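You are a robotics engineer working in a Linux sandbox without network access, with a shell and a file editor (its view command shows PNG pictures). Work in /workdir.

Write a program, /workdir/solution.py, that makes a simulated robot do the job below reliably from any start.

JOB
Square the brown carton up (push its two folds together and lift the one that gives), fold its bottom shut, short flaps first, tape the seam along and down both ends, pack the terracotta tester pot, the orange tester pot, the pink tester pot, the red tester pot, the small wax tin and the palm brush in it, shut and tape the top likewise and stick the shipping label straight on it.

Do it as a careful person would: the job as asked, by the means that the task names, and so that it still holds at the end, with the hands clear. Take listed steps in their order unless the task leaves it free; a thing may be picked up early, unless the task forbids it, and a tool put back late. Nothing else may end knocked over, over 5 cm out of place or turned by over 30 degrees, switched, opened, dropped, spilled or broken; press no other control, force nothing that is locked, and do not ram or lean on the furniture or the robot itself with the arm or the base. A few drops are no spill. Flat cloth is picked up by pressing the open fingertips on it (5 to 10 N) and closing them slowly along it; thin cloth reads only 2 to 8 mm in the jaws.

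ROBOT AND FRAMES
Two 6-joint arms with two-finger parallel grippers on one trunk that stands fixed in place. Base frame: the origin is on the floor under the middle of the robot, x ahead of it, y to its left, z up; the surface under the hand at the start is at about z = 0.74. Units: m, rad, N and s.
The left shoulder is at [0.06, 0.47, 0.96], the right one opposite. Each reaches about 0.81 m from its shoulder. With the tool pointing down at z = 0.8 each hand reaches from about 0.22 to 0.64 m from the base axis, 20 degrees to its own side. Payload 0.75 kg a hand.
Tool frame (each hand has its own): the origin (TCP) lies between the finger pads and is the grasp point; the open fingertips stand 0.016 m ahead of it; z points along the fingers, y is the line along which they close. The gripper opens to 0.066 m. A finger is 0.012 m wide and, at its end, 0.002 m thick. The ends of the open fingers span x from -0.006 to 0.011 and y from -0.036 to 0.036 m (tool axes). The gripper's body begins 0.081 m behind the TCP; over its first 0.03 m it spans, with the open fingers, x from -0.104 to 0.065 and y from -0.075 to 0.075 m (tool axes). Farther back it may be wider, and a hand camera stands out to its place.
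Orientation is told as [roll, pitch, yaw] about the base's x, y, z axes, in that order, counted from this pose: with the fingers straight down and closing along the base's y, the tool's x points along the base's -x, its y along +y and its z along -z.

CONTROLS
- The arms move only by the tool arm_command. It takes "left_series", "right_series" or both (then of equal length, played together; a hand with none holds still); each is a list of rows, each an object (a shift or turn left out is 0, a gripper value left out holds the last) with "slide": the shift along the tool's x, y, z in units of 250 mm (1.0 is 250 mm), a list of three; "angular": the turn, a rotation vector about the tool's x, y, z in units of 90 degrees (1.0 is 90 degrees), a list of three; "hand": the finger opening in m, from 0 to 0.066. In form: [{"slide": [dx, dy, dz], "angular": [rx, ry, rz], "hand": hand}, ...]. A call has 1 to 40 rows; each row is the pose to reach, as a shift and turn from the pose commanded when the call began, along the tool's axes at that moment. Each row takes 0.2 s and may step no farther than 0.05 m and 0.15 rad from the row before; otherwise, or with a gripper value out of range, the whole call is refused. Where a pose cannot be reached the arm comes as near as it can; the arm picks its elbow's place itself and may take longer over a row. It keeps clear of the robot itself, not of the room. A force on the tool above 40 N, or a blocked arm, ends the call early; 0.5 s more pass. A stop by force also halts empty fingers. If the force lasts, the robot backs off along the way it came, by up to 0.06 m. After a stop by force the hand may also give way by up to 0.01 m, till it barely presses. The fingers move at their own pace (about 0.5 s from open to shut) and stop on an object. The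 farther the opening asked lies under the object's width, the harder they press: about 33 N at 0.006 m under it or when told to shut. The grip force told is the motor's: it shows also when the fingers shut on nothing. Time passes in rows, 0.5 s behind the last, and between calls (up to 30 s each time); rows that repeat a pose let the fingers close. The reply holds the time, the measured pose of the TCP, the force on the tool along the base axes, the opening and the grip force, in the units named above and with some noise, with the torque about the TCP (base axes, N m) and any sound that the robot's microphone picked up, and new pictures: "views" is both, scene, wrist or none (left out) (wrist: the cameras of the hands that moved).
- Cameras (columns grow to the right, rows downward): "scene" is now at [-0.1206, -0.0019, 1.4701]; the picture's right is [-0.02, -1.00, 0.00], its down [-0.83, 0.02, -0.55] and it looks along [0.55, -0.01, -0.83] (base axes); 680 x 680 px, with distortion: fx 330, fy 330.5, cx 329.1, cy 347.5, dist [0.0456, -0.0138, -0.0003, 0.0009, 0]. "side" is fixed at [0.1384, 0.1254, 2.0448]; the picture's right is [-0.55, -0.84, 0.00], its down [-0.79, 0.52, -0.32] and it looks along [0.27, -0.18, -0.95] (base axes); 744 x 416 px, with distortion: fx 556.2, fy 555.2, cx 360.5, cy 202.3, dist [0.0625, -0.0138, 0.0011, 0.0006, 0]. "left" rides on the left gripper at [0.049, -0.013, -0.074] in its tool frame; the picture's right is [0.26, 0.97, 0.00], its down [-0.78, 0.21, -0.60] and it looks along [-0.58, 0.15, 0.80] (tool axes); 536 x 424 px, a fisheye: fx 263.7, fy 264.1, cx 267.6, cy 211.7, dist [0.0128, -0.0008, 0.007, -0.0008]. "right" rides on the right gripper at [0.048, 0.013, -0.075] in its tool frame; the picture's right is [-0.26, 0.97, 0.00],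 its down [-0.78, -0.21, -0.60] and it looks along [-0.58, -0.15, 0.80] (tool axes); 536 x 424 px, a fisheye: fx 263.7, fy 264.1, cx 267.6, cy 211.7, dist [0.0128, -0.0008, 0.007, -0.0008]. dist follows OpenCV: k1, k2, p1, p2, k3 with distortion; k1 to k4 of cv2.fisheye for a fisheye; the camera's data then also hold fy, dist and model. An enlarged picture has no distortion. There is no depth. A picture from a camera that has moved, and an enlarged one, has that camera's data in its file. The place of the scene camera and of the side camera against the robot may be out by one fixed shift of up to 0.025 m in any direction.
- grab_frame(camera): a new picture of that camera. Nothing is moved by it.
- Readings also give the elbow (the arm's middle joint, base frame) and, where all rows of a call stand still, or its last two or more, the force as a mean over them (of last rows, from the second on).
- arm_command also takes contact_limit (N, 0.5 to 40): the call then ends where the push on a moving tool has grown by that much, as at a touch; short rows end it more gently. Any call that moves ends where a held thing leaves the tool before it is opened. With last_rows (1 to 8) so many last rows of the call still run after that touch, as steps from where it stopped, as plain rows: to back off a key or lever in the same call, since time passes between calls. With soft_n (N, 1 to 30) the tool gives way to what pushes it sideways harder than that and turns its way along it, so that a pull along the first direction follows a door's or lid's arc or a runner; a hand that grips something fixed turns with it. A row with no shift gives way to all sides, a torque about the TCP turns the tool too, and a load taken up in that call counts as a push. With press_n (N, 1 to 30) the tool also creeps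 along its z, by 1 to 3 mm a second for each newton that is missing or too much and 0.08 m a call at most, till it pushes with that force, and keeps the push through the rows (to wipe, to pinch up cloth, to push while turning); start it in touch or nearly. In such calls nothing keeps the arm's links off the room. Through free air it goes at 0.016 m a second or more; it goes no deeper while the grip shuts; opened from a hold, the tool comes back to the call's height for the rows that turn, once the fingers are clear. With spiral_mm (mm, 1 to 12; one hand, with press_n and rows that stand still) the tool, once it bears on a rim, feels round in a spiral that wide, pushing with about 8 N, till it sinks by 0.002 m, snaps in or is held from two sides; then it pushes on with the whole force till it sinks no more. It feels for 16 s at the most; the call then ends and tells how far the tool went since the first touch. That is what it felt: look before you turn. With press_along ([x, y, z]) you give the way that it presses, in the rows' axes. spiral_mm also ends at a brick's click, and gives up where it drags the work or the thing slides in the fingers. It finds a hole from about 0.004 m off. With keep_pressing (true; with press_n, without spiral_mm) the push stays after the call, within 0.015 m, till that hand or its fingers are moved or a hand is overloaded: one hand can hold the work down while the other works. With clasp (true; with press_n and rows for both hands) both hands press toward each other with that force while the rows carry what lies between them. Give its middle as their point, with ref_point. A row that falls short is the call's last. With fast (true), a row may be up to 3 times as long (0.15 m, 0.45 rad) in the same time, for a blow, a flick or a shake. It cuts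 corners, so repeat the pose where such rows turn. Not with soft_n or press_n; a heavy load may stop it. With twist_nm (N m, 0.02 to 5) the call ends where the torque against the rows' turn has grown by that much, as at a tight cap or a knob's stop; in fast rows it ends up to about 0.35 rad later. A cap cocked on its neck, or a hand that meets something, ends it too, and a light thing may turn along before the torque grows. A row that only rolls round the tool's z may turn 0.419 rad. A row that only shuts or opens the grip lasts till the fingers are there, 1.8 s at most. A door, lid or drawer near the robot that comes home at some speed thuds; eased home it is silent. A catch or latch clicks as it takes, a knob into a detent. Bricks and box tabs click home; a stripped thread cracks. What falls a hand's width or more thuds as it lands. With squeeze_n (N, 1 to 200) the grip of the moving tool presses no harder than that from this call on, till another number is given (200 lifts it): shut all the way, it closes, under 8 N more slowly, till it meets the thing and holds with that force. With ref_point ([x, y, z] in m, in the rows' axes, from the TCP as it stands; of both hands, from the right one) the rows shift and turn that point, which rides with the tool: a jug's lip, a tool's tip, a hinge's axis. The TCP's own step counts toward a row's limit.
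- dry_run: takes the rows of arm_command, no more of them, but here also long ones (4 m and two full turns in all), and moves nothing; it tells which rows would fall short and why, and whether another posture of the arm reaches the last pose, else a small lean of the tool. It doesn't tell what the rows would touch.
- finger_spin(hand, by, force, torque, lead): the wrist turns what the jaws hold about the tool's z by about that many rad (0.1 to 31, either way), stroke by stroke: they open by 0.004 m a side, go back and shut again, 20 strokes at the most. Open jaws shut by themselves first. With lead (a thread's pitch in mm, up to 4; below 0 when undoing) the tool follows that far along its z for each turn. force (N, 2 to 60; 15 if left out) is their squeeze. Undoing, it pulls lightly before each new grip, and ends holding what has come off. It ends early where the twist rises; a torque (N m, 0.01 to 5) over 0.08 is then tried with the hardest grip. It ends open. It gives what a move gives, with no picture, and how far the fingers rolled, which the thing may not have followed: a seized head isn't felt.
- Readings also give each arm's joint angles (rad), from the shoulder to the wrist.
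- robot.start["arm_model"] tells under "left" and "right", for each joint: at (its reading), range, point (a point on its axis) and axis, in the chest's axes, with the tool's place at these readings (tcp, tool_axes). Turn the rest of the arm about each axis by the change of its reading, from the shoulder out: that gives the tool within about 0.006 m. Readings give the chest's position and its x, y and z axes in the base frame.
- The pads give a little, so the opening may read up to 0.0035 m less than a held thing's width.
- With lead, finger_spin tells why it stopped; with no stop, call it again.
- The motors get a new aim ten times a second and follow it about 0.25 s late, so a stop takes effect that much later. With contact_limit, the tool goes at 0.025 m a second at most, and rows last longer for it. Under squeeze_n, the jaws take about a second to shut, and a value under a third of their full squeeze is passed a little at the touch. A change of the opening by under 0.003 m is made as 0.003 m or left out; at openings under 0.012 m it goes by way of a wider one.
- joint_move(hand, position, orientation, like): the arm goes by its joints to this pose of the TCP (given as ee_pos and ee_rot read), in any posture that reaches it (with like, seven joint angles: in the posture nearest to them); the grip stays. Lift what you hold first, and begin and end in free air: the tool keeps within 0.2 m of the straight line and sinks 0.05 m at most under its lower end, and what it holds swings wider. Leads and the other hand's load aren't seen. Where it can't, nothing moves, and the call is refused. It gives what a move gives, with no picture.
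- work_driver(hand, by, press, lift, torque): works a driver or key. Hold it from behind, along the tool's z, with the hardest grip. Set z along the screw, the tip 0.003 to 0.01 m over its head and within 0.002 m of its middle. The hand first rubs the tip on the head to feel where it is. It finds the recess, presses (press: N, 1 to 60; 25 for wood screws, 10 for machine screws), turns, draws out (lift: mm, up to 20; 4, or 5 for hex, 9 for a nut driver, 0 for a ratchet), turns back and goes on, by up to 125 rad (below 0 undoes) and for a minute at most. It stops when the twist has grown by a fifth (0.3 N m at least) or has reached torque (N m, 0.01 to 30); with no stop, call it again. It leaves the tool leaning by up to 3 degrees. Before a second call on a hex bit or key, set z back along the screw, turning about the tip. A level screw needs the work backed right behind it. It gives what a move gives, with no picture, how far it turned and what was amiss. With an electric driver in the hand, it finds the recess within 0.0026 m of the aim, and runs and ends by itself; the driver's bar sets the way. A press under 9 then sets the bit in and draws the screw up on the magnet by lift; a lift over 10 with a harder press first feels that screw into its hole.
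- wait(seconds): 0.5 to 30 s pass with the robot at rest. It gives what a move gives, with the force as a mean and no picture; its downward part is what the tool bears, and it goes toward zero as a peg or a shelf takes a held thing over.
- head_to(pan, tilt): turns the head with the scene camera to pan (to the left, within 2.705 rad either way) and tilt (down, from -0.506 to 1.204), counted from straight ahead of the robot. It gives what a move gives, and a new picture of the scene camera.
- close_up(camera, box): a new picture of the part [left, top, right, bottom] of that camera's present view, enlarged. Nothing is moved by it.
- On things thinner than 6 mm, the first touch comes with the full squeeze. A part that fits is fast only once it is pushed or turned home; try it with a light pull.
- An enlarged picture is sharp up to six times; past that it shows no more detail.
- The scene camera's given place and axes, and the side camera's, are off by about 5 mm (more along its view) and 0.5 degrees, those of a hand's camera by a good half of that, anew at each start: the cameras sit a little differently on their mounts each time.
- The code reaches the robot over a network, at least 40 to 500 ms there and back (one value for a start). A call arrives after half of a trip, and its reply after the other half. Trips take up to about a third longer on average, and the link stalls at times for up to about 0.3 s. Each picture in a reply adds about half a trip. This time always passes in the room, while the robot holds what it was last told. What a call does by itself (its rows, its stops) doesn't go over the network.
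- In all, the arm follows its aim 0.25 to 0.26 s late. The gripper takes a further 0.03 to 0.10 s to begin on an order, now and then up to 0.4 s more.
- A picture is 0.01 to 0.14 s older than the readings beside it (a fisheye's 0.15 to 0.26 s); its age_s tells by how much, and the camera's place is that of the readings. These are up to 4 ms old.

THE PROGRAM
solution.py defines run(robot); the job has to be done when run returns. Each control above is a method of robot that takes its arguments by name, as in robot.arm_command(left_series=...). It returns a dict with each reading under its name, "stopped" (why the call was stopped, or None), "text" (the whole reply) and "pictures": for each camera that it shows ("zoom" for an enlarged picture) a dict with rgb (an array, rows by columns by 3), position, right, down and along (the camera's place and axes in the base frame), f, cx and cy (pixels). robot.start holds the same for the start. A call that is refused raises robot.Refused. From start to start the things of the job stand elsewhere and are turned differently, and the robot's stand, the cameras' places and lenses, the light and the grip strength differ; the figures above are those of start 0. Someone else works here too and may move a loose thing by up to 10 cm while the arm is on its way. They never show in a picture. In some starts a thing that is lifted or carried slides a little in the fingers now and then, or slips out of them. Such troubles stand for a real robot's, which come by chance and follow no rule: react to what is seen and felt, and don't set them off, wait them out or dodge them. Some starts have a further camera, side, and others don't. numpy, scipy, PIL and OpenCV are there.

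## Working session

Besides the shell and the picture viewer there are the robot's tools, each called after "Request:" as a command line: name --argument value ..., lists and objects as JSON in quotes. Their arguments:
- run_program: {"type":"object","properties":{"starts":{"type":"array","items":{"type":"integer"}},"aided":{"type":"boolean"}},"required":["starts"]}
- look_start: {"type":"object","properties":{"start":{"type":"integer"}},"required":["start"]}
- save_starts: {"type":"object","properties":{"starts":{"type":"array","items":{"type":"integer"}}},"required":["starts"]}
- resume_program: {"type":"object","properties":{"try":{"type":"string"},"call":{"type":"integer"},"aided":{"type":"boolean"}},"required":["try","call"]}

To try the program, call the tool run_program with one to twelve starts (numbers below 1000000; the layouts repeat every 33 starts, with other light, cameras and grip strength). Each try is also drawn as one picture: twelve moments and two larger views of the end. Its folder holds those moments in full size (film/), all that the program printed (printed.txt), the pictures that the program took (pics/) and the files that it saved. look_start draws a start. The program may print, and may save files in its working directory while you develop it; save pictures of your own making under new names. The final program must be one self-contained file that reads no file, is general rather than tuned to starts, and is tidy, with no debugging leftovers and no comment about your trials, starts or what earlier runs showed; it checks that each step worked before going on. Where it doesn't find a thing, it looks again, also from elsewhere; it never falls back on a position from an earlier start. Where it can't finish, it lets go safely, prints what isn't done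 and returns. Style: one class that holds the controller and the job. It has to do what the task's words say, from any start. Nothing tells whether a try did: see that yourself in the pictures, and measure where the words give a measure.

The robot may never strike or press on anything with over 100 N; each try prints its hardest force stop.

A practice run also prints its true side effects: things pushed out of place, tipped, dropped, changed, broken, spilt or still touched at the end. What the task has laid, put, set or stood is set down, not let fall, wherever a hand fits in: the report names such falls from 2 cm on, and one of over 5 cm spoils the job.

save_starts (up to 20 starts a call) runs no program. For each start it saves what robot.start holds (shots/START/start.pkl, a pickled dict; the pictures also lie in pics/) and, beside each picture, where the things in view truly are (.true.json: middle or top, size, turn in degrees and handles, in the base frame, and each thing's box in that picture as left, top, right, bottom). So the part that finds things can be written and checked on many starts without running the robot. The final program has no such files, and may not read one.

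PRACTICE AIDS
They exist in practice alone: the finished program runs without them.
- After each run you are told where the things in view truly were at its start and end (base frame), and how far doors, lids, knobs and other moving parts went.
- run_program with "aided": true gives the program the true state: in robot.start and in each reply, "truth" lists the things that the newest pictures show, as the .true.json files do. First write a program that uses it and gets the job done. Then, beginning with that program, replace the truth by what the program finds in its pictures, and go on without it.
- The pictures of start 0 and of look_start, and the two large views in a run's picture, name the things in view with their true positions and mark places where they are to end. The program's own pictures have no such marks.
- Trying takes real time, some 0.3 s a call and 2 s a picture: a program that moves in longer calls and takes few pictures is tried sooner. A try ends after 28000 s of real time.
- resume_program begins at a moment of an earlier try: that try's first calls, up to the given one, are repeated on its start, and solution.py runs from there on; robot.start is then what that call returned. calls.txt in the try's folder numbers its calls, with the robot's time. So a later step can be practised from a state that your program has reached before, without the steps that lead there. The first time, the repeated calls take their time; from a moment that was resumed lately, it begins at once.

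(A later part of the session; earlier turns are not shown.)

Request:
run_program --starts '[14,4,16,22,20,21,34,35,36,38,43,46]' --aided true

```text
start 14: the program ran to its end; ended at 617 s after 296 calls; force stops 0; side effects: kit gun is still touched; picture: runs/148_start14/film.png
truly, at the start (base frame, m): brown carton middle [0.433, -0.185, 0.742], turned -69.0 degrees; terracotta tester pot middle [0.317, 0.06, 0.766], turned 131.0 degrees; brown carton inside top [0.391, -0.201, 0.823], turned -69.0 degrees; orange tester pot middle [0.292, 0.185, 0.766], turned 35.0 degrees; pink tester pot middle [0.403, -0.006, 0.766], turned -156.0 degrees; red tester pot middle [0.512, 0.069, 0.766], turned 18.0 degrees; small wax tin middle [0.411, 0.082, 0.754], turned -22.0 degrees; palm brush middle [0.325, -0.023, 0.771], turned 12.0 degrees; shipping label middle [0.618, 0.059, 0.815], turned -78.0 degrees; brown carton left bottom flap middle [0.34, -0.188, 0.748], turned to 0.0 degrees (shut 90.0, open 0.0); brown carton front bottom flap middle [0.347, -0.217, 0.742], turned to 0.0 degrees (shut 90.0, open 0.0); brown carton left wall middle [0.422, -0.156, 0.748], turned to 2.0 degrees (shut 90.0, open 0.0); brown carton left top flap middle [0.503, -0.125, 0.748], turned to 0.0 degrees (shut 90.0, open 0.0); brown carton front top flap middle [0.518, -0.152, 0.742], turned to 0.0 degrees (shut 90.0, open 0.0); brown carton back bottom flap middle [0.405, -0.367, 0.751], turned to 0.0 degrees (shut 90.0, open 0.0); brown carton back wall middle [0.49, -0.334, 0.751], turned to 178.0 degrees (shut 90.0, open 0.0)
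truly, at the end (base frame, m): brown carton middle [0.32, -0.22, 0.871], turned -60.0 degrees; terracotta tester pot middle [0.548, 0.169, 0.766], turned 176.0 degrees; brown carton inside top [0.391, -0.179, 0.916], turned -60.0 degrees; orange tester pot middle [0.292, 0.185, 0.766], turned 35.0 degrees; pink tester pot middle [0.467, 0.132, 0.766], turned -135.0 degrees; red tester pot middle [0.512, 0.069, 0.766], turned 18.0 degrees; small wax tin middle [0.411, 0.082, 0.754], turned -22.0 degrees; palm brush middle [0.348, 0.134, 0.771], turned 16.0 degrees; shipping label middle [0.618, 0.059, 0.815], turned -78.0 degrees; red tape gun middle [0.266, 0.042, 1.002], turned -62.0 degrees; brown carton left wall middle [0.337, -0.084, 0.871], turned to 88.4 degrees (shut 90.0, open 0.0); brown carton left bottom flap middle [0.356, -0.12, 0.918], turned to 90.0 degrees (shut 90.0, open 0.0); brown carton left top flap middle [0.337, -0.084, 0.784], turned to 0.3 degrees (shut 90.0, open 0.0); brown carton front bottom flap middle [0.355, -0.2, 0.922], turned to 90.2 degrees (shut 90.0, open 0.0); brown carton back bottom flap middle [0.429, -0.163, 0.922], turned to 90.3 degrees (shut 90.0, open 0.0); brown carton back wall middle [0.464, -0.143, 0.871], turned to 91.6 degrees (shut 90.0, open 0.0)
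truly, parts that move: brown carton left bottom flap turns from 90 (shut) to 0 (open) degrees: 0 at the start, 0 to 104.2 on the way, 90 at the end; brown carton front bottom flap turns from 90 (shut) to 0 (open) degrees: 0 at the start, 0 to 90.3 on the way, 90.2 at the end; brown carton left wall turns from 90 (shut) to 0 (open) degrees: 2 at the start, 2 to 135 on the way, 88.4 at the end; brown carton left top flap turns from 90 (shut) to 0 (open) degrees: 0 at the start, 0 to 0.4 on the way, 0.3 at the end; brown carton front top flap turns from 90 (shut) to 0 (open) degrees: 0 at the start, 0 to 0.3 on the way, 0.3 at the end; brown carton back bottom flap turns from 90 (shut) to 0 (open) degrees: 0 at the start, 0 to 90.3 on the way, 90.3 at the end; brown carton back wall turns from 90 (shut) to 0 (open) degrees: 178 at the start, 45 to 178 on the way, 91.6 at the end; brown carton back top flap turns from 90 (shut) to 0 (open) degrees: 0 at the start, 0 to 0.3 on the way, 0.3 at the end
the right hand can't reach [0.24  0.085 1.011]
the right hand can't reach [0.24  0.085 1.026]; trying again
the right hand can't reach [0.24  0.085 1.026]; trying again
Stopped, as the right hand can't reach [0.24  0.085 1.026]. Not done: taping the bottom; packing; shutting the top; taping the top; labelling.
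the right hand can't reach [0.24  0.085 1.026]; trying again
the right hand can't reach [0.24  0.085 1.026]; trying again

start 4: the program ran to its end; ended at 1647 s after 853 calls; force stops 0; side effects: none; picture: runs/148_start4/film.png
truly, at the start (base frame, m): terracotta tester pot middle [0.456, 0.105, 0.766], turned -129.0 degrees; brown carton inside top [0.481, -0.133, 0.823], turned -130.0 degrees; orange tester pot middle [0.364, 0.097, 0.766], turned 123.0 degrees; pink tester pot middle [0.471, 0.18, 0.766], turned 92.0 degrees; red tester pot middle [0.384, 0.18, 0.766], turned 179.0 degrees; small wax tin middle [0.573, 0.18, 0.754], turned 83.0 degrees; palm brush middle [0.558, 0.081, 0.771], turned -86.0 degrees; shipping label middle [0.672, 0.127, 0.815], turned -72.0 degrees; brown carton back bottom flap middle [0.343, -0.226, 0.751], turned to 0.0 degrees (shut 90.0, open 0.0); brown carton right bottom flap middle [0.327, -0.252, 0.745], turned to -0.0 degrees (shut 90.0, open 0.0); brown carton front bottom flap middle [0.445, -0.103, 0.742], turned to 0.0 degrees (shut 90.0, open 0.0); brown carton left bottom flap middle [0.467, -0.082, 0.748], turned to 0.0 degrees (shut 90.0, open 0.0); brown carton back wall middle [0.414, -0.285, 0.751], turned to 178.0 degrees (shut 90.0, open 0.0); brown carton left wall middle [0.535, -0.138, 0.748], turned to 2.0 degrees (shut 90.0, open 0.0); brown carton back top flap middle [0.484, -0.343, 0.751], turned to 0.0 degrees (shut 90.0, open 0.0); brown carton front top flap middle [0.586, -0.22, 0.742], turned to 0.0 degrees (shut 90.0, open 0.0)
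truly, at the end (base frame, m): brown carton middle [0.466, -0.142, 0.792], turned -58.0 degrees; terracotta tester pot middle [0.431, -0.172, 0.769], turned -157.0 degrees; brown carton inside top [0.396, -0.185, 0.748], turned -58.0 degrees; orange tester pot middle [0.364, -0.217, 0.769], turned -92.0 degrees; pink tester pot middle [0.464, -0.223, 0.773], turned 20.0 degrees; red tester pot middle [0.399, -0.258, 0.773], turned 20.0 degrees; small wax tin middle [0.393, -0.114, 0.761], turned 92.0 degrees; palm brush middle [0.332, -0.158, 0.778], turned 27.0 degrees; shipping label middle [0.367, -0.204, 0.845], turned -152.0 degrees; spindle middle [0.415, -0.765, 0.808], turned -90.0 degrees; brown carton right top flap middle [0.434, -0.248, 0.839], turned to 89.9 degrees (shut 90.0, open 0.0); brown carton back top flap middle [0.364, -0.211, 0.843], turned to 90.2 degrees (shut 90.0, open 0.0); brown carton back wall middle [0.329, -0.232, 0.792], turned to 91.7 degrees (shut 90.0, open 0.0); brown carton right wall middle [0.456, -0.283, 0.792], turned to 88.3 degrees (shut 90.0, open 0.0); red tape gun middle [0.546, -0.524, 0.769], turned 9.0 degrees; spindle middle [0.415, -0.825, 0.808], turned -90.0 degrees
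truly, parts that move: brown carton back bottom flap turns from 90 (shut) to 0 (open) degrees: 0 at the start, 0 to 90.3 on the way, 90 at the end; brown carton right bottom flap turns from 90 (shut) to 0 (open) degrees: -0 at the start, -0.1 to 102.6 on the way, 89.7 at the end; brown carton front bottom flap turns from 90 (shut) to 0 (open) degrees: 0 at the start, -0.6 to 90.3 on the way, 90 at the end; brown carton left bottom flap turns from 90 (shut) to 0 (open) degrees: 0 at the start, 0 to 103.9 on the way, 89.7 at the end; brown carton back wall turns from 90 (shut) to 0 (open) degrees: 178 at the start, 45.1 to 178 on the way, 91.7 at the end; brown carton left wall turns from 90 (shut) to 0 (open) degrees: 2 at the start, 2 to 134.9 on the way, 88.3 at the end; brown carton back top flap turns from 90 (shut) to 0 (open) degrees: 0 at the start, -0.8 to 90.3 on the way, 90.2 at the end; brown carton front top flap turns from 90 (shut) to 0 (open) degrees: 0 at the start, 0 to 90.3 on the way, 90.2 at the end
The carton is packed, taped and labelled.

start 16: the program ran to its end; ended at 1626 s after 881 calls; force stops 0; side effects: none; picture: runs/148_start16/film.png
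truly, at the start (base frame, m): brown carton middle [0.398, -0.125, 0.742], turned -74.0 degrees; terracotta tester pot middle [0.309, 0.129, 0.766], turned -76.0 degrees; brown carton inside top [0.355, -0.137, 0.823], turned -74.0 degrees; orange tester pot middle [0.506, 0.112, 0.766], turned 78.0 degrees; pink tester pot middle [0.391, 0.119, 0.766], turned -142.0 degrees; red tester pot middle [0.332, 0.234, 0.766], turned 32.0 degrees; small wax tin middle [0.428, 0.23, 0.754], turned 101.0 degrees; palm brush middle [0.584, -0.025, 0.771], turned -161.0 degrees; shipping label middle [0.641, 0.161, 0.815], turned -75.0 degrees; brown carton left bottom flap middle [0.305, -0.12, 0.748], turned to 0.0 degrees (shut 90.0, open 0.0); brown carton left wall middle [0.39, -0.096, 0.748], turned to 2.0 degrees (shut 90.0, open 0.0); brown carton front bottom flap middle [0.31, -0.15, 0.742], turned to 0.0 degrees (shut 90.0, open 0.0); brown carton left top flap middle [0.474, -0.073, 0.748], turned to 0.0 degrees (shut 90.0, open 0.0); brown carton front top flap middle [0.486, -0.101, 0.742], turned to 0.0 degrees (shut 90.0, open 0.0); brown carton back bottom flap middle [0.353, -0.304, 0.751], turned to 0.0 degrees (shut 90.0, open 0.0); brown carton back wall middle [0.441, -0.279, 0.751], turned to 178.0 degrees (shut 90.0, open 0.0)
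truly, at the end (base frame, m): brown carton middle [0.465, -0.148, 0.792], turned -59.0 degrees; terracotta tester pot middle [0.438, -0.173, 0.769], turned -160.0 degrees; brown carton inside top [0.395, -0.19, 0.748], turned -59.0 degrees; orange tester pot middle [0.361, -0.221, 0.769], turned -170.0 degrees; pink tester pot middle [0.467, -0.226, 0.773], turned 126.0 degrees; red tester pot middle [0.396, -0.264, 0.773], turned -133.0 degrees; small wax tin middle [0.399, -0.115, 0.761], turned 77.0 degrees; palm brush middle [0.329, -0.159, 0.778], turned -67.0 degrees; shipping label middle [0.37, -0.207, 0.845], turned -149.0 degrees; spindle middle [0.365, -0.715, 0.808], turned -90.0 degrees; spindle middle [0.365, -0.775, 0.808], turned -90.0 degrees; brown carton right top flap middle [0.432, -0.253, 0.839], turned to 89.9 degrees (shut 90.0, open 0.0); brown carton back top flap middle [0.361, -0.214, 0.843], turned to 90.2 degrees (shut 90.0, open 0.0); brown carton back wall middle [0.326, -0.235, 0.792], turned to 91.0 degrees (shut 90.0, open 0.0); brown carton right wall middle [0.453, -0.287, 0.792], turned to 89.0 degrees (shut 90.0, open 0.0); red tape gun middle [0.528, -0.503, 0.769], turned 15.0 degrees
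truly, parts that move: brown carton left bottom flap turns from 90 (shut) to 0 (open) degrees: 0 at the start, 0 to 103.8 on the way, 89.7 at the end; brown carton left wall turns from 90 (shut) to 0 (open) degrees: 2 at the start, 2 to 134.7 on the way, 89 at the end; brown carton front bottom flap turns from 90 (shut) to 0 (open) degrees: 0 at the start, 0 to 90.3 on the way, 90 at the end; brown carton left top flap turns from 90 (shut) to 0 (open) degrees: 0 at the start, 0 to 101.2 on the way, 89.9 at the end; brown carton front top flap turns from 90 (shut) to 0 (open) degrees: 0 at the start, -1.1 to 90.3 on the way, 90.1 at the end; brown carton back bottom flap turns from 90 (shut) to 0 (open) degrees: 0 at the start, 0 to 90.3 on the way, 90 at the end; brown carton back wall turns from 90 (shut) to 0 (open) degrees: 178 at the start, 45.3 to 178 on the way, 91 at the end; brown carton back top flap turns from 90 (shut) to 0 (open) degrees: 0 at the start, 0 to 90.3 on the way, 90.2 at the end
stopped in row 7 (right hand): the held thing left the tool; the commanded pose is now the measured one; trying again
the fingers missed the terracotta pot; trying again
The carton is packed, taped and labelled.

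start 22: the program ran to its end; ended at 1728 s after 1013 calls; force stops 0; side effects: none; picture: runs/148_start22/film.png
truly, at the start (base frame, m): brown carton middle [0.48, -0.005, 0.742], turned -90.0 degrees; terracotta tester pot middle [0.656, 0.117, 0.766], turned 44.0 degrees; brown carton inside top [0.435, -0.005, 0.823], turned -90.0 degrees; orange tester pot middle [0.316, 0.181, 0.766], turned 121.0 degrees; pink tester pot middle [0.449, 0.139, 0.766], turned -119.0 degrees; red tester pot middle [0.467, 0.268, 0.766], turned -69.0 degrees; small wax tin middle [0.548, 0.328, 0.754], turned -126.0 degrees; palm brush middle [0.35, 0.31, 0.771], turned 65.0 degrees; shipping label middle [0.64, 0.225, 0.815], turned -90.0 degrees; brown carton left bottom flap middle [0.393, 0.025, 0.748], turned to 0.0 degrees (shut 90.0, open 0.0); brown carton front bottom flap middle [0.389, -0.005, 0.742], turned to 0.0 degrees (shut 90.0, open 0.0); brown carton left wall middle [0.48, 0.025, 0.748], turned to 2.0 degrees (shut 90.0, open 0.0); brown carton back bottom flap middle [0.389, -0.165, 0.751], turned to 0.0 degrees (shut 90.0, open 0.0); brown carton back wall middle [0.48, -0.165, 0.751], turned to 178.0 degrees (shut 90.0, open 0.0); brown carton left top flap middle [0.567, 0.025, 0.748], turned to 0.0 degrees (shut 90.0, open 0.0); brown carton front top flap middle [0.571, -0.005, 0.742], turned to 0.0 degrees (shut 90.0, open 0.0)
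truly, at the end (base frame, m): brown carton middle [0.466, -0.144, 0.792], turned -59.0 degrees; terracotta tester pot middle [0.433, -0.175, 0.769], turned -46.0 degrees; orange tester pot middle [0.358, -0.213, 0.769], turned -86.0 degrees; pink tester pot middle [0.464, -0.22, 0.773], turned 175.0 degrees; red tester pot middle [0.395, -0.265, 0.769], turned 165.0 degrees; small wax tin middle [0.397, -0.116, 0.761], turned -137.0 degrees; palm brush middle [0.325, -0.154, 0.778], turned -164.0 degrees; shipping label middle [0.363, -0.206, 0.845], turned -147.0 degrees; spindle middle [0.415, -0.665, 0.808], turned -90.0 degrees; spindle middle [0.415, -0.725, 0.808], turned -90.0 degrees; brown carton right top flap middle [0.433, -0.251, 0.839], turned to 89.9 degrees (shut 90.0, open 0.0); brown carton back top flap middle [0.364, -0.214, 0.843], turned to 90.2 degrees (shut 90.0, open 0.0); brown carton back wall middle [0.329, -0.235, 0.792], turned to 92.1 degrees (shut 90.0, open 0.0); brown carton right wall middle [0.456, -0.285, 0.792], turned to 87.9 degrees (shut 90.0, open 0.0); red tape gun middle [0.515, -0.425, 0.769], turned 10.0 degrees; brown carton back bottom flap middle [0.364, -0.214, 0.742], turned to 90.0 degrees (shut 90.0, open 0.0)
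truly, parts that move: brown carton left bottom flap turns from 90 (shut) to 0 (open) degrees: 0 at the start, 0 to 105.7 on the way, 89.7 at the end; brown carton front bottom flap turns from 90 (shut) to 0 (open) degrees: 0 at the start, -0.3 to 90.3 on the way, 90 at the end; brown carton left wall turns from 90 (shut) to 0 (open) degrees: 2 at the start, 2 to 134.7 on the way, 87.9 at the end; brown carton back bottom flap turns from 90 (shut) to 0 (open) degrees: 0 at the start, 0 to 90.3 on the way, 90 at the end; brown carton back wall turns from 90 (shut) to 0 (open) degrees: 178 at the start, 45.3 to 178 on the way, 92.1 at the end; brown carton left top flap turns from 90 (shut) to 0 (open) degrees: 0 at the start, 0 to 103.4 on the way, 89.9 at the end; brown carton front top flap turns from 90 (shut) to 0 (open) degrees: 0 at the start, 0 to 90.3 on the way, 90.2 at the end; brown carton right bottom flap turns from 90 (shut) to 0 (open) degrees: -0 at the start, -0 to 101.6 on the way, 89.7 at the end
the terracotta pot is not where it was; trying again
stopped in row 6 (right hand): the held thing left the tool; the commanded pose is now the measured one; trying again
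stopped in row 2 (left hand): the held thing left the tool; the commanded pose is now the measured one; trying again
The carton is packed, taped and labelled.

start 20: the program ran to its end; ended at 1598 s after 825 calls; force stops 0; side effects: none; picture: runs/148_start20/film.png
truly, at the start (base frame, m): brown carton middle [0.379, -0.103, 0.742], turned -65.0 degrees; terracotta tester pot middle [0.276, 0.063, 0.766], turned -81.0 degrees; brown carton inside top [0.339, -0.122, 0.823], turned -65.0 degrees; orange tester pot middle [0.352, 0.11, 0.766], turned -176.0 degrees; pink tester pot middle [0.605, -0.043, 0.766], turned -87.0 degrees; red tester pot middle [0.443, 0.177, 0.766], turned 81.0 degrees; small wax tin middle [0.382, 0.275, 0.754], turned 161.0 degrees; palm brush middle [0.483, 0.241, 0.771], turned -7.0 degrees; shipping label middle [0.59, 0.175, 0.815], turned -90.0 degrees; brown carton left wall middle [0.367, -0.076, 0.748], turned to 2.0 degrees (shut 90.0, open 0.0); brown carton left top flap middle [0.446, -0.039, 0.748], turned to 0.0 degrees (shut 90.0, open 0.0); brown carton front top flap middle [0.462, -0.064, 0.742], turned to 0.0 degrees (shut 90.0, open 0.0); brown carton left bottom flap middle [0.287, -0.113, 0.748], turned to 0.0 degrees (shut 90.0, open 0.0); brown carton front bottom flap middle [0.297, -0.142, 0.742], turned to 0.0 degrees (shut 90.0, open 0.0); brown carton back wall middle [0.447, -0.248, 0.751], turned to 178.0 degrees (shut 90.0, open 0.0); brown carton back top flap middle [0.53, -0.209, 0.751], turned to 0.0 degrees (shut 90.0, open 0.0)
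truly, at the end (base frame, m): brown carton middle [0.464, -0.148, 0.792], turned -59.0 degrees; terracotta tester pot middle [0.432, -0.175, 0.769], turned -142.0 degrees; orange tester pot middle [0.354, -0.227, 0.769], turned -38.0 degrees; pink tester pot middle [0.462, -0.229, 0.773], turned -134.0 degrees; red tester pot middle [0.395, -0.269, 0.773], turned -137.0 degrees; small wax tin middle [0.399, -0.117, 0.761], turned -167.0 degrees; palm brush middle [0.33, -0.161, 0.778], turned 89.0 degrees; shipping label middle [0.369, -0.205, 0.845], turned -148.0 degrees; spindle middle [0.365, -0.715, 0.808], turned -90.0 degrees; spindle middle [0.365, -0.775, 0.808], turned -90.0 degrees; brown carton right top flap middle [0.43, -0.254, 0.839], turned to 89.9 degrees (shut 90.0, open 0.0); brown carton back top flap middle [0.361, -0.216, 0.843], turned to 90.2 degrees (shut 90.0, open 0.0); brown carton back wall middle [0.326, -0.237, 0.792], turned to 91.8 degrees (shut 90.0, open 0.0); brown carton right wall middle [0.452, -0.288, 0.792], turned to 88.2 degrees (shut 90.0, open 0.0); red tape gun middle [0.544, -0.507, 0.769], turned -6.0 degrees; brown carton back bottom flap middle [0.361, -0.216, 0.742], turned to 90.0 degrees (shut 90.0, open 0.0)
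truly, parts that move: brown carton left wall turns from 90 (shut) to 0 (open) degrees: 2 at the start, 2 to 134.9 on the way, 88.2 at the end; brown carton left top flap turns from 90 (shut) to 0 (open) degrees: 0 at the start, 0 to 102.6 on the way, 89.9 at the end; brown carton front top flap turns from 90 (shut) to 0 (open) degrees: 0 at the start, -0.2 to 90.3 on the way, 90.2 at the end; brown carton left bottom flap turns from 90 (shut) to 0 (open) degrees: 0 at the start, 0 to 103.7 on the way, 89.7 at the end; brown carton front bottom flap turns from 90 (shut) to 0 (open) degrees: 0 at the start, 0 to 90.3 on the way, 90 at the end; brown carton back wall turns from 90 (shut) to 0 (open) degrees: 178 at the start, 45.1 to 178 on the way, 91.8 at the end; brown carton back top flap turns from 90 (shut) to 0 (open) degrees: 0 at the start, 0 to 90.3 on the way, 90.2 at the end; brown carton back bottom flap turns from 90 (shut) to 0 (open) degrees: 0 at the start, -0.9 to 90.3 on the way, 90 at the end
the wax tin is not where it was; trying again
The carton is packed, taped and labelled.

start 21: the program ran to its end; ended at 1750 s after 877 calls; force stops 0; side effects: none; picture: runs/148_start21/film.png
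truly, at the start (base frame, m): terracotta tester pot middle [0.413, 0.119, 0.766], turned 111.0 degrees; brown carton inside top [0.379, -0.154, 0.823], turned -110.0 degrees; orange tester pot middle [0.311, 0.056, 0.766], turned -152.0 degrees; pink tester pot middle [0.407, 0.005, 0.766], turned -108.0 degrees; red tester pot middle [0.5, 0.09, 0.766], turned -12.0 degrees; small wax tin middle [0.537, 0.177, 0.754], turned -177.0 degrees; palm brush middle [0.477, -0.006, 0.771], turned 70.0 degrees; shipping label middle [0.579, 0.058, 0.815], turned -90.0 degrees; brown carton left bottom flap middle [0.348, -0.111, 0.748], turned to 0.0 degrees (shut 90.0, open 0.0); brown carton left wall middle [0.431, -0.14, 0.748], turned to 2.0 degrees (shut 90.0, open 0.0); brown carton front bottom flap middle [0.335, -0.138, 0.742], turned to 0.0 degrees (shut 90.0, open 0.0); brown carton back wall middle [0.366, -0.319, 0.751], turned to 178.0 degrees (shut 90.0, open 0.0); brown carton back bottom flap middle [0.281, -0.288, 0.751], turned to 0.0 degrees (shut 90.0, open 0.0); brown carton left top flap middle [0.513, -0.17, 0.748], turned to 0.0 degrees (shut 90.0, open 0.0); brown carton front top flap middle [0.506, -0.2, 0.742], turned to 0.0 degrees (shut 90.0, open 0.0); brown carton back top flap middle [0.452, -0.35, 0.751], turned to 0.0 degrees (shut 90.0, open 0.0)
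truly, at the end (base frame, m): brown carton middle [0.463, -0.152, 0.792], turned -60.0 degrees; terracotta tester pot middle [0.437, -0.171, 0.769], turned -157.0 degrees; brown carton inside top [0.392, -0.193, 0.748], turned -60.0 degrees; orange tester pot middle [0.356, -0.224, 0.769], turned -17.0 degrees; pink tester pot middle [0.46, -0.229, 0.773], turned -175.0 degrees; red tester pot middle [0.393, -0.271, 0.773], turned 149.0 degrees; small wax tin middle [0.394, -0.123, 0.761], turned -151.0 degrees; palm brush middle [0.329, -0.158, 0.778], turned 150.0 degrees; shipping label middle [0.367, -0.21, 0.845], turned -146.0 degrees; red tape gun middle [0.496, -0.585, 0.769], turned -8.0 degrees; brown carton right top flap middle [0.429, -0.257, 0.839], turned to 89.9 degrees (shut 90.0, open 0.0); brown carton back top flap middle [0.359, -0.218, 0.843], turned to 90.2 degrees (shut 90.0, open 0.0); brown carton back wall middle [0.324, -0.239, 0.792], turned to 91.8 degrees (shut 90.0, open 0.0); brown carton right wall middle [0.45, -0.292, 0.792], turned to 88.2 degrees (shut 90.0, open 0.0); spindle middle [0.365, -0.815, 0.808], turned -90.0 degrees; brown carton back bottom flap middle [0.359, -0.218, 0.742], turned to 90.0 degrees (shut 90.0, open 0.0)
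truly, parts that move: brown carton left bottom flap turns from 90 (shut) to 0 (open) degrees: 0 at the start, 0 to 105.1 on the way, 89.7 at the end; brown carton left wall turns from 90 (shut) to 0 (open) degrees: 2 at the start, 2 to 135 on the way, 88.2 at the end; brown carton front bottom flap turns from 90 (shut) to 0 (open) degrees: 0 at the start, 0 to 90.3 on the way, 90 at the end; brown carton back wall turns from 90 (shut) to 0 (open) degrees: 178 at the start, 45 to 178 on the way, 91.8 at the end; brown carton back bottom flap turns from 90 (shut) to 0 (open) degrees: 0 at the start, 0 to 90.3 on the way, 90 at the end; brown carton left top flap turns from 90 (shut) to 0 (open) degrees: 0 at the start, 0 to 102.6 on the way, 89.9 at the end; brown carton front top flap turns from 90 (shut) to 0 (open) degrees: 0 at the start, -0.5 to 90.3 on the way, 90.2 at the end; brown carton back top flap turns from 90 (shut) to 0 (open) degrees: 0 at the start, 0 to 90.3 on the way, 90.2 at the end
The carton is packed, taped and labelled.

start 34: the program ran to its end; ended at 1595 s after 848 calls; force stops 0; side effects: none; picture: runs/148_start34/film.png
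truly, at the start (base frame, m): brown carton middle [0.419, -0.204, 0.742], turned -86.0 degrees; terracotta tester pot middle [0.334, -0.029, 0.766], turned -31.0 degrees; brown carton inside top [0.374, -0.207, 0.823], turned -86.0 degrees; orange tester pot middle [0.353, 0.105, 0.766], turned -20.0 degrees; pink tester pot middle [0.303, 0.196, 0.766], turned -135.0 degrees; red tester pot middle [0.539, 0.071, 0.766], turned 92.0 degrees; small wax tin middle [0.429, 0.147, 0.754], turned 89.0 degrees; palm brush middle [0.451, -0.007, 0.771], turned -180.0 degrees; shipping label middle [0.631, 0.092, 0.815], turned -74.0 degrees; brown carton left bottom flap middle [0.33, -0.18, 0.748], turned to 0.0 degrees (shut 90.0, open 0.0); brown carton front bottom flap middle [0.328, -0.21, 0.742], turned to 0.0 degrees (shut 90.0, open 0.0); brown carton left wall middle [0.417, -0.174, 0.748], turned to 2.0 degrees (shut 90.0, open 0.0); brown carton left top flap middle [0.504, -0.168, 0.748], turned to 0.0 degrees (shut 90.0, open 0.0); brown carton back bottom flap middle [0.338, -0.37, 0.751], turned to 0.0 degrees (shut 90.0, open 0.0); label feeder middle [0.656, 0.099, 0.777], turned -74.0 degrees; brown carton front top flap middle [0.51, -0.198, 0.742], turned to 0.0 degrees (shut 90.0, open 0.0)
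truly, at the end (base frame, m): brown carton middle [0.463, -0.148, 0.792], turned -60.0 degrees; terracotta tester pot middle [0.427, -0.173, 0.769], turned -13.0 degrees; orange tester pot middle [0.355, -0.22, 0.769], turned 122.0 degrees; pink tester pot middle [0.453, -0.224, 0.773], turned 120.0 degrees; red tester pot middle [0.387, -0.267, 0.773], turned -60.0 degrees; small wax tin middle [0.39, -0.112, 0.761], turned 155.0 degrees; palm brush middle [0.322, -0.16, 0.778], turned -128.0 degrees; shipping label middle [0.357, -0.207, 0.845], turned -152.0 degrees; brown carton right top flap middle [0.428, -0.253, 0.839], turned to 89.9 degrees (shut 90.0, open 0.0); brown carton back top flap middle [0.359, -0.213, 0.843], turned to 90.2 degrees (shut 90.0, open 0.0); brown carton back wall middle [0.324, -0.234, 0.792], turned to 91.6 degrees (shut 90.0, open 0.0); brown carton right wall middle [0.449, -0.288, 0.792], turned to 88.4 degrees (shut 90.0, open 0.0); spindle middle [0.365, -0.815, 0.808], turned -90.0 degrees; red tape gun middle [0.564, -0.585, 0.769], turned 27.0 degrees; brown carton back bottom flap middle [0.359, -0.213, 0.742], turned to 90.0 degrees (shut 90.0, open 0.0); brown carton front top flap middle [0.428, -0.168, 0.843], turned to 90.2 degrees (shut 90.0, open 0.0)
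truly, parts that move: brown carton left bottom flap turns from 90 (shut) to 0 (open) degrees: 0 at the start, 0 to 103.6 on the way, 89.7 at the end; brown carton front bottom flap turns from 90 (shut) to 0 (open) degrees: 0 at the start, -0.8 to 90.3 on the way, 90 at the end; brown carton left wall turns from 90 (shut) to 0 (open) degrees: 2 at the start, 2 to 134.8 on the way, 88.4 at the end; brown carton left top flap turns from 90 (shut) to 0 (open) degrees: 0 at the start, 0 to 101.8 on the way, 89.9 at the end; brown carton back bottom flap turns from 90 (shut) to 0 (open) degrees: 0 at the start, 0 to 90.3 on the way, 90 at the end; brown carton front top flap turns from 90 (shut) to 0 (open) degrees: 0 at the start, -1.2 to 90.3 on the way, 90.2 at the end; brown carton back wall turns from 90 (shut) to 0 (open) degrees: 178 at the start, 45.2 to 178 on the way, 91.6 at the end; brown carton back top flap turns from 90 (shut) to 0 (open) degrees: 0 at the start, -0.6 to 90.3 on the way, 90.2 at the end
stopped in row 9 (left hand): the held thing left the tool; the commanded pose is now the measured one; trying again
stopped in row 1 (right hand): the held thing left the tool; the commanded pose is now the measured one; trying again
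the pink pot is not where it was; trying again
The carton is packed, taped and labelled.

start 35: the program ran to its end; ended at 1568 s after 879 calls; force stops 0; side effects: none; picture: runs/148_start35/film.png
truly, at the start (base frame, m): brown carton middle [0.39, -0.278, 0.742], turned -8.0 degrees; terracotta tester pot middle [0.317, -0.032, 0.766], turned -95.0 degrees; brown carton inside top [0.384, -0.322, 0.823], turned -8.0 degrees; orange tester pot middle [0.465, 0.098, 0.766], turned 41.0 degrees; pink tester pot middle [0.394, -0.043, 0.766], turned -125.0 degrees; red tester pot middle [0.314, 0.066, 0.766], turned 125.0 degrees; small wax tin middle [0.59, 0.079, 0.754], turned 3.0 degrees; palm brush middle [0.473, -0.083, 0.771], turned 91.0 degrees; shipping label middle [0.571, -0.048, 0.815], turned -100.0 degrees; brown carton left wall middle [0.36, -0.273, 0.748], turned to 2.0 degrees (shut 90.0, open 0.0); brown carton left top flap middle [0.373, -0.187, 0.748], turned to 0.0 degrees (shut 90.0, open 0.0); brown carton front top flap middle [0.403, -0.187, 0.742], turned to 0.0 degrees (shut 90.0, open 0.0); brown carton left bottom flap middle [0.348, -0.36, 0.748], turned to 0.0 degrees (shut 90.0, open 0.0); brown carton front bottom flap middle [0.378, -0.368, 0.742], turned to 0.0 degrees (shut 90.0, open 0.0); brown carton back wall middle [0.549, -0.3, 0.751], turned to 178.0 degrees (shut 90.0, open 0.0); brown carton back top flap middle [0.561, -0.209, 0.751], turned to 0.0 degrees (shut 90.0, open 0.0)
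truly, at the end (base frame, m): brown carton middle [0.456, -0.153, 0.792], turned -58.0 degrees; terracotta tester pot middle [0.413, -0.177, 0.769], turned -145.0 degrees; brown carton inside top [0.387, -0.196, 0.748], turned -58.0 degrees; orange tester pot middle [0.347, -0.223, 0.769], turned -157.0 degrees; pink tester pot middle [0.453, -0.228, 0.773], turned -136.0 degrees; red tester pot middle [0.383, -0.273, 0.773], turned 3.0 degrees; small wax tin middle [0.388, -0.122, 0.761], turned 71.0 degrees; palm brush middle [0.318, -0.161, 0.778], turned -133.0 degrees; shipping label middle [0.357, -0.217, 0.845], turned -148.0 degrees; red tape gun middle [0.455, -0.613, 0.769], turned -11.0 degrees; brown carton right top flap middle [0.424, -0.259, 0.839], turned to 89.9 degrees (shut 90.0, open 0.0); brown carton back top flap middle [0.354, -0.221, 0.843], turned to 90.2 degrees (shut 90.0, open 0.0); brown carton back wall middle [0.319, -0.242, 0.792], turned to 91.8 degrees (shut 90.0, open 0.0); brown carton right wall middle [0.446, -0.293, 0.792], turned to 88.2 degrees (shut 90.0, open 0.0); brown carton back bottom flap middle [0.354, -0.221, 0.742], turned to 90.0 degrees (shut 90.0, open 0.0); brown carton front top flap middle [0.422, -0.174, 0.843], turned to 90.2 degrees (shut 90.0, open 0.0)
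truly, parts that move: brown carton left wall turns from 90 (shut) to 0 (open) degrees: 2 at the start, 2 to 134.9 on the way, 88.2 at the end; brown carton left top flap turns from 90 (shut) to 0 (open) degrees: 0 at the start, 0 to 103.9 on the way, 89.9 at the end; brown carton front top flap turns from 90 (shut) to 0 (open) degrees: 0 at the start, -1.4 to 90.3 on the way, 90.2 at the end; brown carton left bottom flap turns from 90 (shut) to 0 (open) degrees: 0 at the start, 0 to 104.2 on the way, 89.7 at the end; brown carton front bottom flap turns from 90 (shut) to 0 (open) degrees: 0 at the start, -0.4 to 90.3 on the way, 90 at the end; brown carton back wall turns from 90 (shut) to 0 (open) degrees: 178 at the start, 45.1 to 178 on the way, 91.8 at the end; brown carton back top flap turns from 90 (shut) to 0 (open) degrees: 0 at the start, -1.1 to 90.3 on the way, 90.2 at the end; brown carton back bottom flap turns from 90 (shut) to 0 (open) degrees: 0 at the start, 0 to 90.3 on the way, 90 at the end
stopped in row 1 (left hand): the held thing left the tool; the commanded pose is now the measured one; trying again
The carton is packed, taped and labelled.

start 36: the program ran to its end; ended at 551 s after 285 calls; force stops 0; side effects: none; picture: runs/148_start36/film.png
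truly, at the start (base frame, m): brown carton middle [0.402, -0.207, 0.742], turned -60.0 degrees; terracotta tester pot middle [0.314, 0.043, 0.766], turned -68.0 degrees; brown carton inside top [0.364, -0.229, 0.823], turned -60.0 degrees; orange tester pot middle [0.292, 0.152, 0.766], turned -49.0 degrees; pink tester pot middle [0.423, 0.022, 0.766], turned -81.0 degrees; red tester pot middle [0.39, 0.132, 0.766], turned -46.0 degrees; small wax tin middle [0.497, 0.121, 0.754], turned 28.0 degrees; palm brush middle [0.534, -0.029, 0.771], turned -21.0 degrees; shipping label middle [0.621, 0.074, 0.815], turned -90.0 degrees; brown carton left bottom flap middle [0.311, -0.224, 0.748], turned to 0.0 degrees (shut 90.0, open 0.0); brown carton left wall middle [0.387, -0.181, 0.748], turned to 2.0 degrees (shut 90.0, open 0.0); brown carton front bottom flap middle [0.323, -0.252, 0.742], turned to 0.0 degrees (shut 90.0, open 0.0); brown carton left top flap middle [0.463, -0.137, 0.748], turned to 0.0 degrees (shut 90.0, open 0.0); brown carton back bottom flap middle [0.403, -0.391, 0.751], turned to 0.0 degrees (shut 90.0, open 0.0); brown carton back wall middle [0.482, -0.345, 0.751], turned to 178.0 degrees (shut 90.0, open 0.0); brown carton front top flap middle [0.481, -0.161, 0.742], turned to 0.0 degrees (shut 90.0, open 0.0)
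truly, at the end (base frame, m): brown carton middle [0.324, -0.228, 0.871], turned -59.0 degrees; terracotta tester pot middle [0.314, 0.043, 0.766], turned -68.0 degrees; brown carton inside top [0.395, -0.186, 0.916], turned -59.0 degrees; orange tester pot middle [0.292, 0.152, 0.766], turned -49.0 degrees; pink tester pot middle [0.297, -0.391, 0.766], turned -152.0 degrees; red tester pot middle [0.39, 0.132, 0.766], turned -46.0 degrees; small wax tin middle [0.497, 0.121, 0.754], turned 28.0 degrees; palm brush middle [0.619, -0.068, 0.771], turned -28.0 degrees; shipping label middle [0.621, 0.074, 0.815], turned -90.0 degrees; brown carton right bottom flap middle [0.453, -0.284, 0.959], turned to -0.0 degrees (shut 90.0, open 0.0); brown carton front bottom flap middle [0.324, -0.228, 0.963], turned to 0.0 degrees (shut 90.0, open 0.0); red tape gun middle [0.455, -0.582, 0.769], turned -12.0 degrees; brown carton right wall middle [0.453, -0.284, 0.871], turned to 88.4 degrees (shut 90.0, open 0.0); spindle middle [0.365, -0.815, 0.808], turned -90.0 degrees; brown carton right top flap middle [0.453, -0.284, 0.784], turned to -0.0 degrees (shut 90.0, open 0.0); brown carton front top flap middle [0.325, -0.228, 0.78], turned to 0.9 degrees (shut 90.0, open 0.0)
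truly, parts that move: brown carton left bottom flap turns from 90 (shut) to 0 (open) degrees: 0 at the start, 0 to 0.1 on the way, 0.1 at the end; brown carton left wall turns from 90 (shut) to 0 (open) degrees: 2 at the start, 2 to 134.4 on the way, 88.4 at the end; brown carton front bottom flap turns from 90 (shut) to 0 (open) degrees: 0 at the start, 0 to 0 on the way, 0 at the end; brown carton left top flap turns from 90 (shut) to 0 (open) degrees: 0 at the start, 0 to 0 on the way, 0 at the end; brown carton back bottom flap turns from 90 (shut) to 0 (open) degrees: 0 at the start, 0 to 0.7 on the way, 0.7 at the end; brown carton back wall turns from 90 (shut) to 0 (open) degrees: 178 at the start, 45.6 to 178 on the way, 91.6 at the end; brown carton front top flap turns from 90 (shut) to 0 (open) degrees: 0 at the start, 0 to 0.9 on the way, 0.9 at the end; brown carton back top flap turns from 90 (shut) to 0 (open) degrees: 0 at the start, 0 to 0.4 on the way, 0.4 at the end
the folds didn't give; trying again
the carton isn't as it should be; trying again
the carton isn't as it should be; trying again
Stopped, as the carton isn't as it should be. Not done: folding the bottom shut; taping the bottom; packing; shutting the top; taping the top; labelling.

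start 38: the program ran to its end; ended at 1556 s after 831 calls; force stops 0; side effects: none; picture: runs/148_start38/film.png
truly, at the start (base frame, m): brown carton middle [0.415, -0.157, 0.742], turned -89.0 degrees; terracotta tester pot middle [0.312, 0.012, 0.766], turned 170.0 degrees; brown carton inside top [0.371, -0.158, 0.823], turned -89.0 degrees; orange tester pot middle [0.302, 0.126, 0.766], turned -67.0 degrees; pink tester pot middle [0.39, 0.06, 0.766], turned 115.0 degrees; red tester pot middle [0.394, 0.14, 0.766], turned 125.0 degrees; small wax tin middle [0.515, 0.155, 0.754], turned 127.0 degrees; palm brush middle [0.484, 0.015, 0.771], turned -109.0 degrees; shipping label middle [0.63, 0.098, 0.815], turned -81.0 degrees; brown carton front bottom flap middle [0.324, -0.159, 0.742], turned to 0.0 degrees (shut 90.0, open 0.0); brown carton left bottom flap middle [0.327, -0.129, 0.748], turned to 0.0 degrees (shut 90.0, open 0.0); brown carton back bottom flap middle [0.328, -0.319, 0.751], turned to 0.0 degrees (shut 90.0, open 0.0); brown carton left wall middle [0.414, -0.127, 0.748], turned to 2.0 degrees (shut 90.0, open 0.0); brown carton back wall middle [0.419, -0.317, 0.751], turned to 178.0 degrees (shut 90.0, open 0.0); brown carton left top flap middle [0.502, -0.125, 0.748], turned to 0.0 degrees (shut 90.0, open 0.0); brown carton front top flap middle [0.506, -0.155, 0.742], turned to 0.0 degrees (shut 90.0, open 0.0)
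truly, at the end (base frame, m): brown carton middle [0.472, -0.147, 0.792], turned -59.0 degrees; terracotta tester pot middle [0.439, -0.177, 0.769], turned 166.0 degrees; brown carton inside top [0.402, -0.189, 0.748], turned -59.0 degrees; orange tester pot middle [0.364, -0.223, 0.769], turned 67.0 degrees; pink tester pot middle [0.47, -0.223, 0.773], turned -1.0 degrees; red tester pot middle [0.402, -0.266, 0.773], turned -38.0 degrees; small wax tin middle [0.403, -0.113, 0.761], turned 134.0 degrees; palm brush middle [0.338, -0.16, 0.778], turned 1.0 degrees; shipping label middle [0.373, -0.206, 0.845], turned -150.0 degrees; brown carton right top flap middle [0.438, -0.253, 0.839], turned to 89.9 degrees (shut 90.0, open 0.0); brown carton back top flap middle [0.369, -0.214, 0.843], turned to 90.2 degrees (shut 90.0, open 0.0); brown carton back wall middle [0.334, -0.235, 0.792], turned to 91.7 degrees (shut 90.0, open 0.0); brown carton right wall middle [0.46, -0.287, 0.792], turned to 88.3 degrees (shut 90.0, open 0.0); spindle middle [0.365, -0.815, 0.808], turned -90.0 degrees; red tape gun middle [0.549, -0.542, 0.769], turned -2.0 degrees; brown carton back bottom flap middle [0.369, -0.214, 0.742], turned to 90.0 degrees (shut 90.0, open 0.0)
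truly, parts that move: brown carton front bottom flap turns from 90 (shut) to 0 (open) degrees: 0 at the start, 0 to 90.3 on the way, 90 at the end; brown carton left bottom flap turns from 90 (shut) to 0 (open) degrees: 0 at the start, 0 to 103.1 on the way, 89.7 at the end; brown carton back bottom flap turns from 90 (shut) to 0 (open) degrees: 0 at the start, 0 to 90.3 on the way, 90 at the end; brown carton left wall turns from 90 (shut) to 0 (open) degrees: 2 at the start, 2 to 134.6 on the way, 88.3 at the end; brown carton back wall turns from 90 (shut) to 0 (open) degrees: 178 at the start, 45.4 to 178 on the way, 91.7 at the end; brown carton left top flap turns from 90 (shut) to 0 (open) degrees: 0 at the start, 0 to 101.5 on the way, 89.9 at the end; brown carton front top flap turns from 90 (shut) to 0 (open) degrees: 0 at the start, -0.3 to 90.3 on the way, 90.2 at the end; brown carton back top flap turns from 90 (shut) to 0 (open) degrees: 0 at the start, 0 to 90.3 on the way, 90.2 at the end
The carton is packed, taped and labelled.

start 43: the program ran to its end; ended at 1702 s after 823 calls; force stops 0; side effects: none; picture: runs/148_start43/film.png
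truly, at the start (base frame, m): brown carton middle [0.4, -0.239, 0.742], turned -92.0 degrees; terracotta tester pot middle [0.291, -0.038, 0.766], turned 125.0 degrees; brown carton inside top [0.355, -0.237, 0.823], turned -92.0 degrees; orange tester pot middle [0.296, 0.068, 0.766], turned -113.0 degrees; pink tester pot middle [0.454, -0.08, 0.766], turned -100.0 degrees; red tester pot middle [0.604, -0.139, 0.766], turned 10.0 degrees; small wax tin middle [0.378, 0.01, 0.754], turned 71.0 degrees; palm brush middle [0.452, 0.023, 0.771], turned 101.0 degrees; shipping label middle [0.596, 0.044, 0.815], turned -107.0 degrees; brown carton left wall middle [0.401, -0.208, 0.748], turned to 2.0 degrees (shut 90.0, open 0.0); brown carton left bottom flap middle [0.314, -0.205, 0.748], turned to 0.0 degrees (shut 90.0, open 0.0); brown carton front bottom flap middle [0.308, -0.235, 0.742], turned to 0.0 degrees (shut 90.0, open 0.0); brown carton back wall middle [0.393, -0.398, 0.751], turned to 178.0 degrees (shut 90.0, open 0.0); brown carton left top flap middle [0.488, -0.212, 0.748], turned to 0.0 degrees (shut 90.0, open 0.0); brown carton front top flap middle [0.491, -0.242, 0.742], turned to 0.0 degrees (shut 90.0, open 0.0); brown carton back bottom flap middle [0.302, -0.394, 0.751], turned to 0.0 degrees (shut 90.0, open 0.0)
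truly, at the end (base frame, m): brown carton middle [0.466, -0.145, 0.792], turned -59.0 degrees; terracotta tester pot middle [0.439, -0.175, 0.769], turned 100.0 degrees; brown carton inside top [0.396, -0.187, 0.748], turned -59.0 degrees; orange tester pot middle [0.362, -0.214, 0.769], turned 24.0 degrees; pink tester pot middle [0.467, -0.228, 0.773], turned -174.0 degrees; red tester pot middle [0.395, -0.266, 0.773], turned -122.0 degrees; small wax tin middle [0.395, -0.11, 0.761], turned -178.0 degrees; palm brush middle [0.328, -0.158, 0.778], turned -70.0 degrees; shipping label middle [0.369, -0.205, 0.845], turned -148.0 degrees; brown carton right top flap middle [0.433, -0.251, 0.839], turned to 89.9 degrees (shut 90.0, open 0.0); brown carton back top flap middle [0.363, -0.213, 0.843], turned to 90.2 degrees (shut 90.0, open 0.0); brown carton back wall middle [0.328, -0.234, 0.792], turned to 91.9 degrees (shut 90.0, open 0.0); brown carton right wall middle [0.455, -0.286, 0.792], turned to 88.1 degrees (shut 90.0, open 0.0); red tape gun middle [0.525, -0.612, 0.769], turned 0.0 degrees; spindle middle [0.365, -0.865, 0.808], turned -90.0 degrees; brown carton back bottom flap middle [0.363, -0.213, 0.742], turned to 90.0 degrees (shut 90.0, open 0.0)
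truly, parts that move: brown carton left wall turns from 90 (shut) to 0 (open) degrees: 2 at the start, 2 to 135 on the way, 88.1 at the end; brown carton left bottom flap turns from 90 (shut) to 0 (open) degrees: 0 at the start, 0 to 106.2 on the way, 89.7 at the end; brown carton front bottom flap turns from 90 (shut) to 0 (open) degrees: 0 at the start, -0.7 to 90.3 on the way, 90 at the end; brown carton back wall turns from 90 (shut) to 0 (open) degrees: 178 at the start, 45 to 178 on the way, 91.9 at the end; brown carton left top flap turns from 90 (shut) to 0 (open) degrees: 0 at the start, -0.3 to 101.8 on the way, 89.9 at the end; brown carton front top flap turns from 90 (shut) to 0 (open) degrees: 0 at the start, -0.5 to 90.3 on the way, 90.2 at the end; brown carton back bottom flap turns from 90 (shut) to 0 (open) degrees: 0 at the start, 0 to 90.3 on the way, 90 at the end; brown carton back top flap turns from 90 (shut) to 0 (open) degrees: 0 at the start, -0.4 to 90.3 on the way, 90.2 at the end
the terracotta pot is not where it was; trying again
The carton is packed, taped and labelled.

start 46: the program ran to its end; ended at 492 s after 270 calls; force stops 0; side effects: none; picture: runs/148_start46/film.png
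truly, at the start (base frame, m): terracotta tester pot middle [0.391, 0.027, 0.766], turned 76.0 degrees; brown carton inside top [0.411, -0.214, 0.823], turned -103.0 degrees; orange tester pot middle [0.321, 0.031, 0.766], turned -10.0 degrees; pink tester pot middle [0.408, 0.108, 0.766], turned -172.0 degrees; red tester pot middle [0.545, -0.051, 0.766], turned -48.0 degrees; small wax tin middle [0.547, 0.117, 0.754], turned -179.0 degrees; palm brush middle [0.421, -0.045, 0.771], turned 142.0 degrees; shipping label middle [0.636, 0.054, 0.815], turned -97.0 degrees; brown carton left bottom flap middle [0.375, -0.175, 0.748], turned to 0.0 degrees (shut 90.0, open 0.0); brown carton front bottom flap middle [0.365, -0.204, 0.742], turned to 0.0 degrees (shut 90.0, open 0.0); brown carton left wall middle [0.461, -0.195, 0.748], turned to 2.0 degrees (shut 90.0, open 0.0); brown carton back bottom flap middle [0.33, -0.36, 0.751], turned to 0.0 degrees (shut 90.0, open 0.0); brown carton back wall middle [0.419, -0.38, 0.751], turned to 178.0 degrees (shut 90.0, open 0.0); brown carton left top flap middle [0.546, -0.214, 0.748], turned to 0.0 degrees (shut 90.0, open 0.0); brown carton front top flap middle [0.543, -0.244, 0.742], turned to 0.0 degrees (shut 90.0, open 0.0); brown carton back top flap middle [0.508, -0.4, 0.751], turned to 0.0 degrees (shut 90.0, open 0.0)
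truly, at the end (base frame, m): brown carton middle [0.407, -0.176, 0.742], turned -89.0 degrees; terracotta tester pot middle [0.615, -0.501, 0.766], turned 46.0 degrees; brown carton inside top [0.362, -0.177, 0.823], turned -89.0 degrees; orange tester pot middle [0.456, -0.546, 0.766], turned -84.0 degrees; pink tester pot middle [0.408, 0.108, 0.766], turned -172.0 degrees; red tester pot middle [0.323, 0.11, 0.766], turned -78.0 degrees; small wax tin middle [0.547, 0.117, 0.754], turned -179.0 degrees; palm brush middle [0.355, -0.528, 0.771], turned 44.0 degrees; shipping label middle [0.636, 0.054, 0.815], turned -97.0 degrees; brown carton right bottom flap middle [0.324, -0.368, 0.745], turned to -0.0 degrees (shut 90.0, open 0.0); brown carton back bottom flap middle [0.319, -0.338, 0.751], turned to 0.0 degrees (shut 90.0, open 0.0); brown carton back wall middle [0.411, -0.336, 0.751], turned to 178.0 degrees (shut 90.0, open 0.0); red tape gun middle [0.495, -0.662, 0.769], turned -9.0 degrees; brown carton back top flap middle [0.502, -0.333, 0.751], turned to 0.0 degrees (shut 90.0, open 0.0); spindle middle [0.415, -0.865, 0.808], turned -90.0 degrees; brown carton front bottom flap middle [0.315, -0.178, 0.742], turned to 0.0 degrees (shut 90.0, open 0.0)
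truly, parts that move: brown carton left bottom flap turns from 90 (shut) to 0 (open) degrees: 0 at the start, 0 to 0 on the way, 0 at the end; brown carton front bottom flap turns from 90 (shut) to 0 (open) degrees: 0 at the start, 0 to 0 on the way, 0 at the end; brown carton left wall turns from 90 (shut) to 0 (open) degrees: 2 at the start, 2 to 2 on the way, 2 at the end; brown carton back bottom flap turns from 90 (shut) to 0 (open) degrees: 0 at the start, 0 to 0 on the way, 0 at the end; brown carton back wall turns from 90 (shut) to 0 (open) degrees: 178 at the start, 178 to 178 on the way, 178 at the end; brown carton left top flap turns from 90 (shut) to 0 (open) degrees: 0 at the start, 0 to 0.4 on the way, 0.4 at the end; brown carton front top flap turns from 90 (shut) to 0 (open) degrees: 0 at the start, 0 to 0 on the way, -0 at the end; brown carton back top flap turns from 90 (shut) to 0 (open) degrees: 0 at the start, 0 to 0 on the way, 0 at the end
the flat carton is not to be seen; trying again
the flat carton is not to be seen; trying again
the flat carton is not to be seen; trying again
the flat carton is not to be seen; trying again
the flat carton is not to be seen; trying again
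the flat carton is not to be seen; trying again
the flat carton is not to be seen; trying again
Stopped, as the flat carton is not to be seen. Not done: squaring the carton up; folding the bottom shut; taping the bottom; packing; shutting the top; taping the top; labelling.
```

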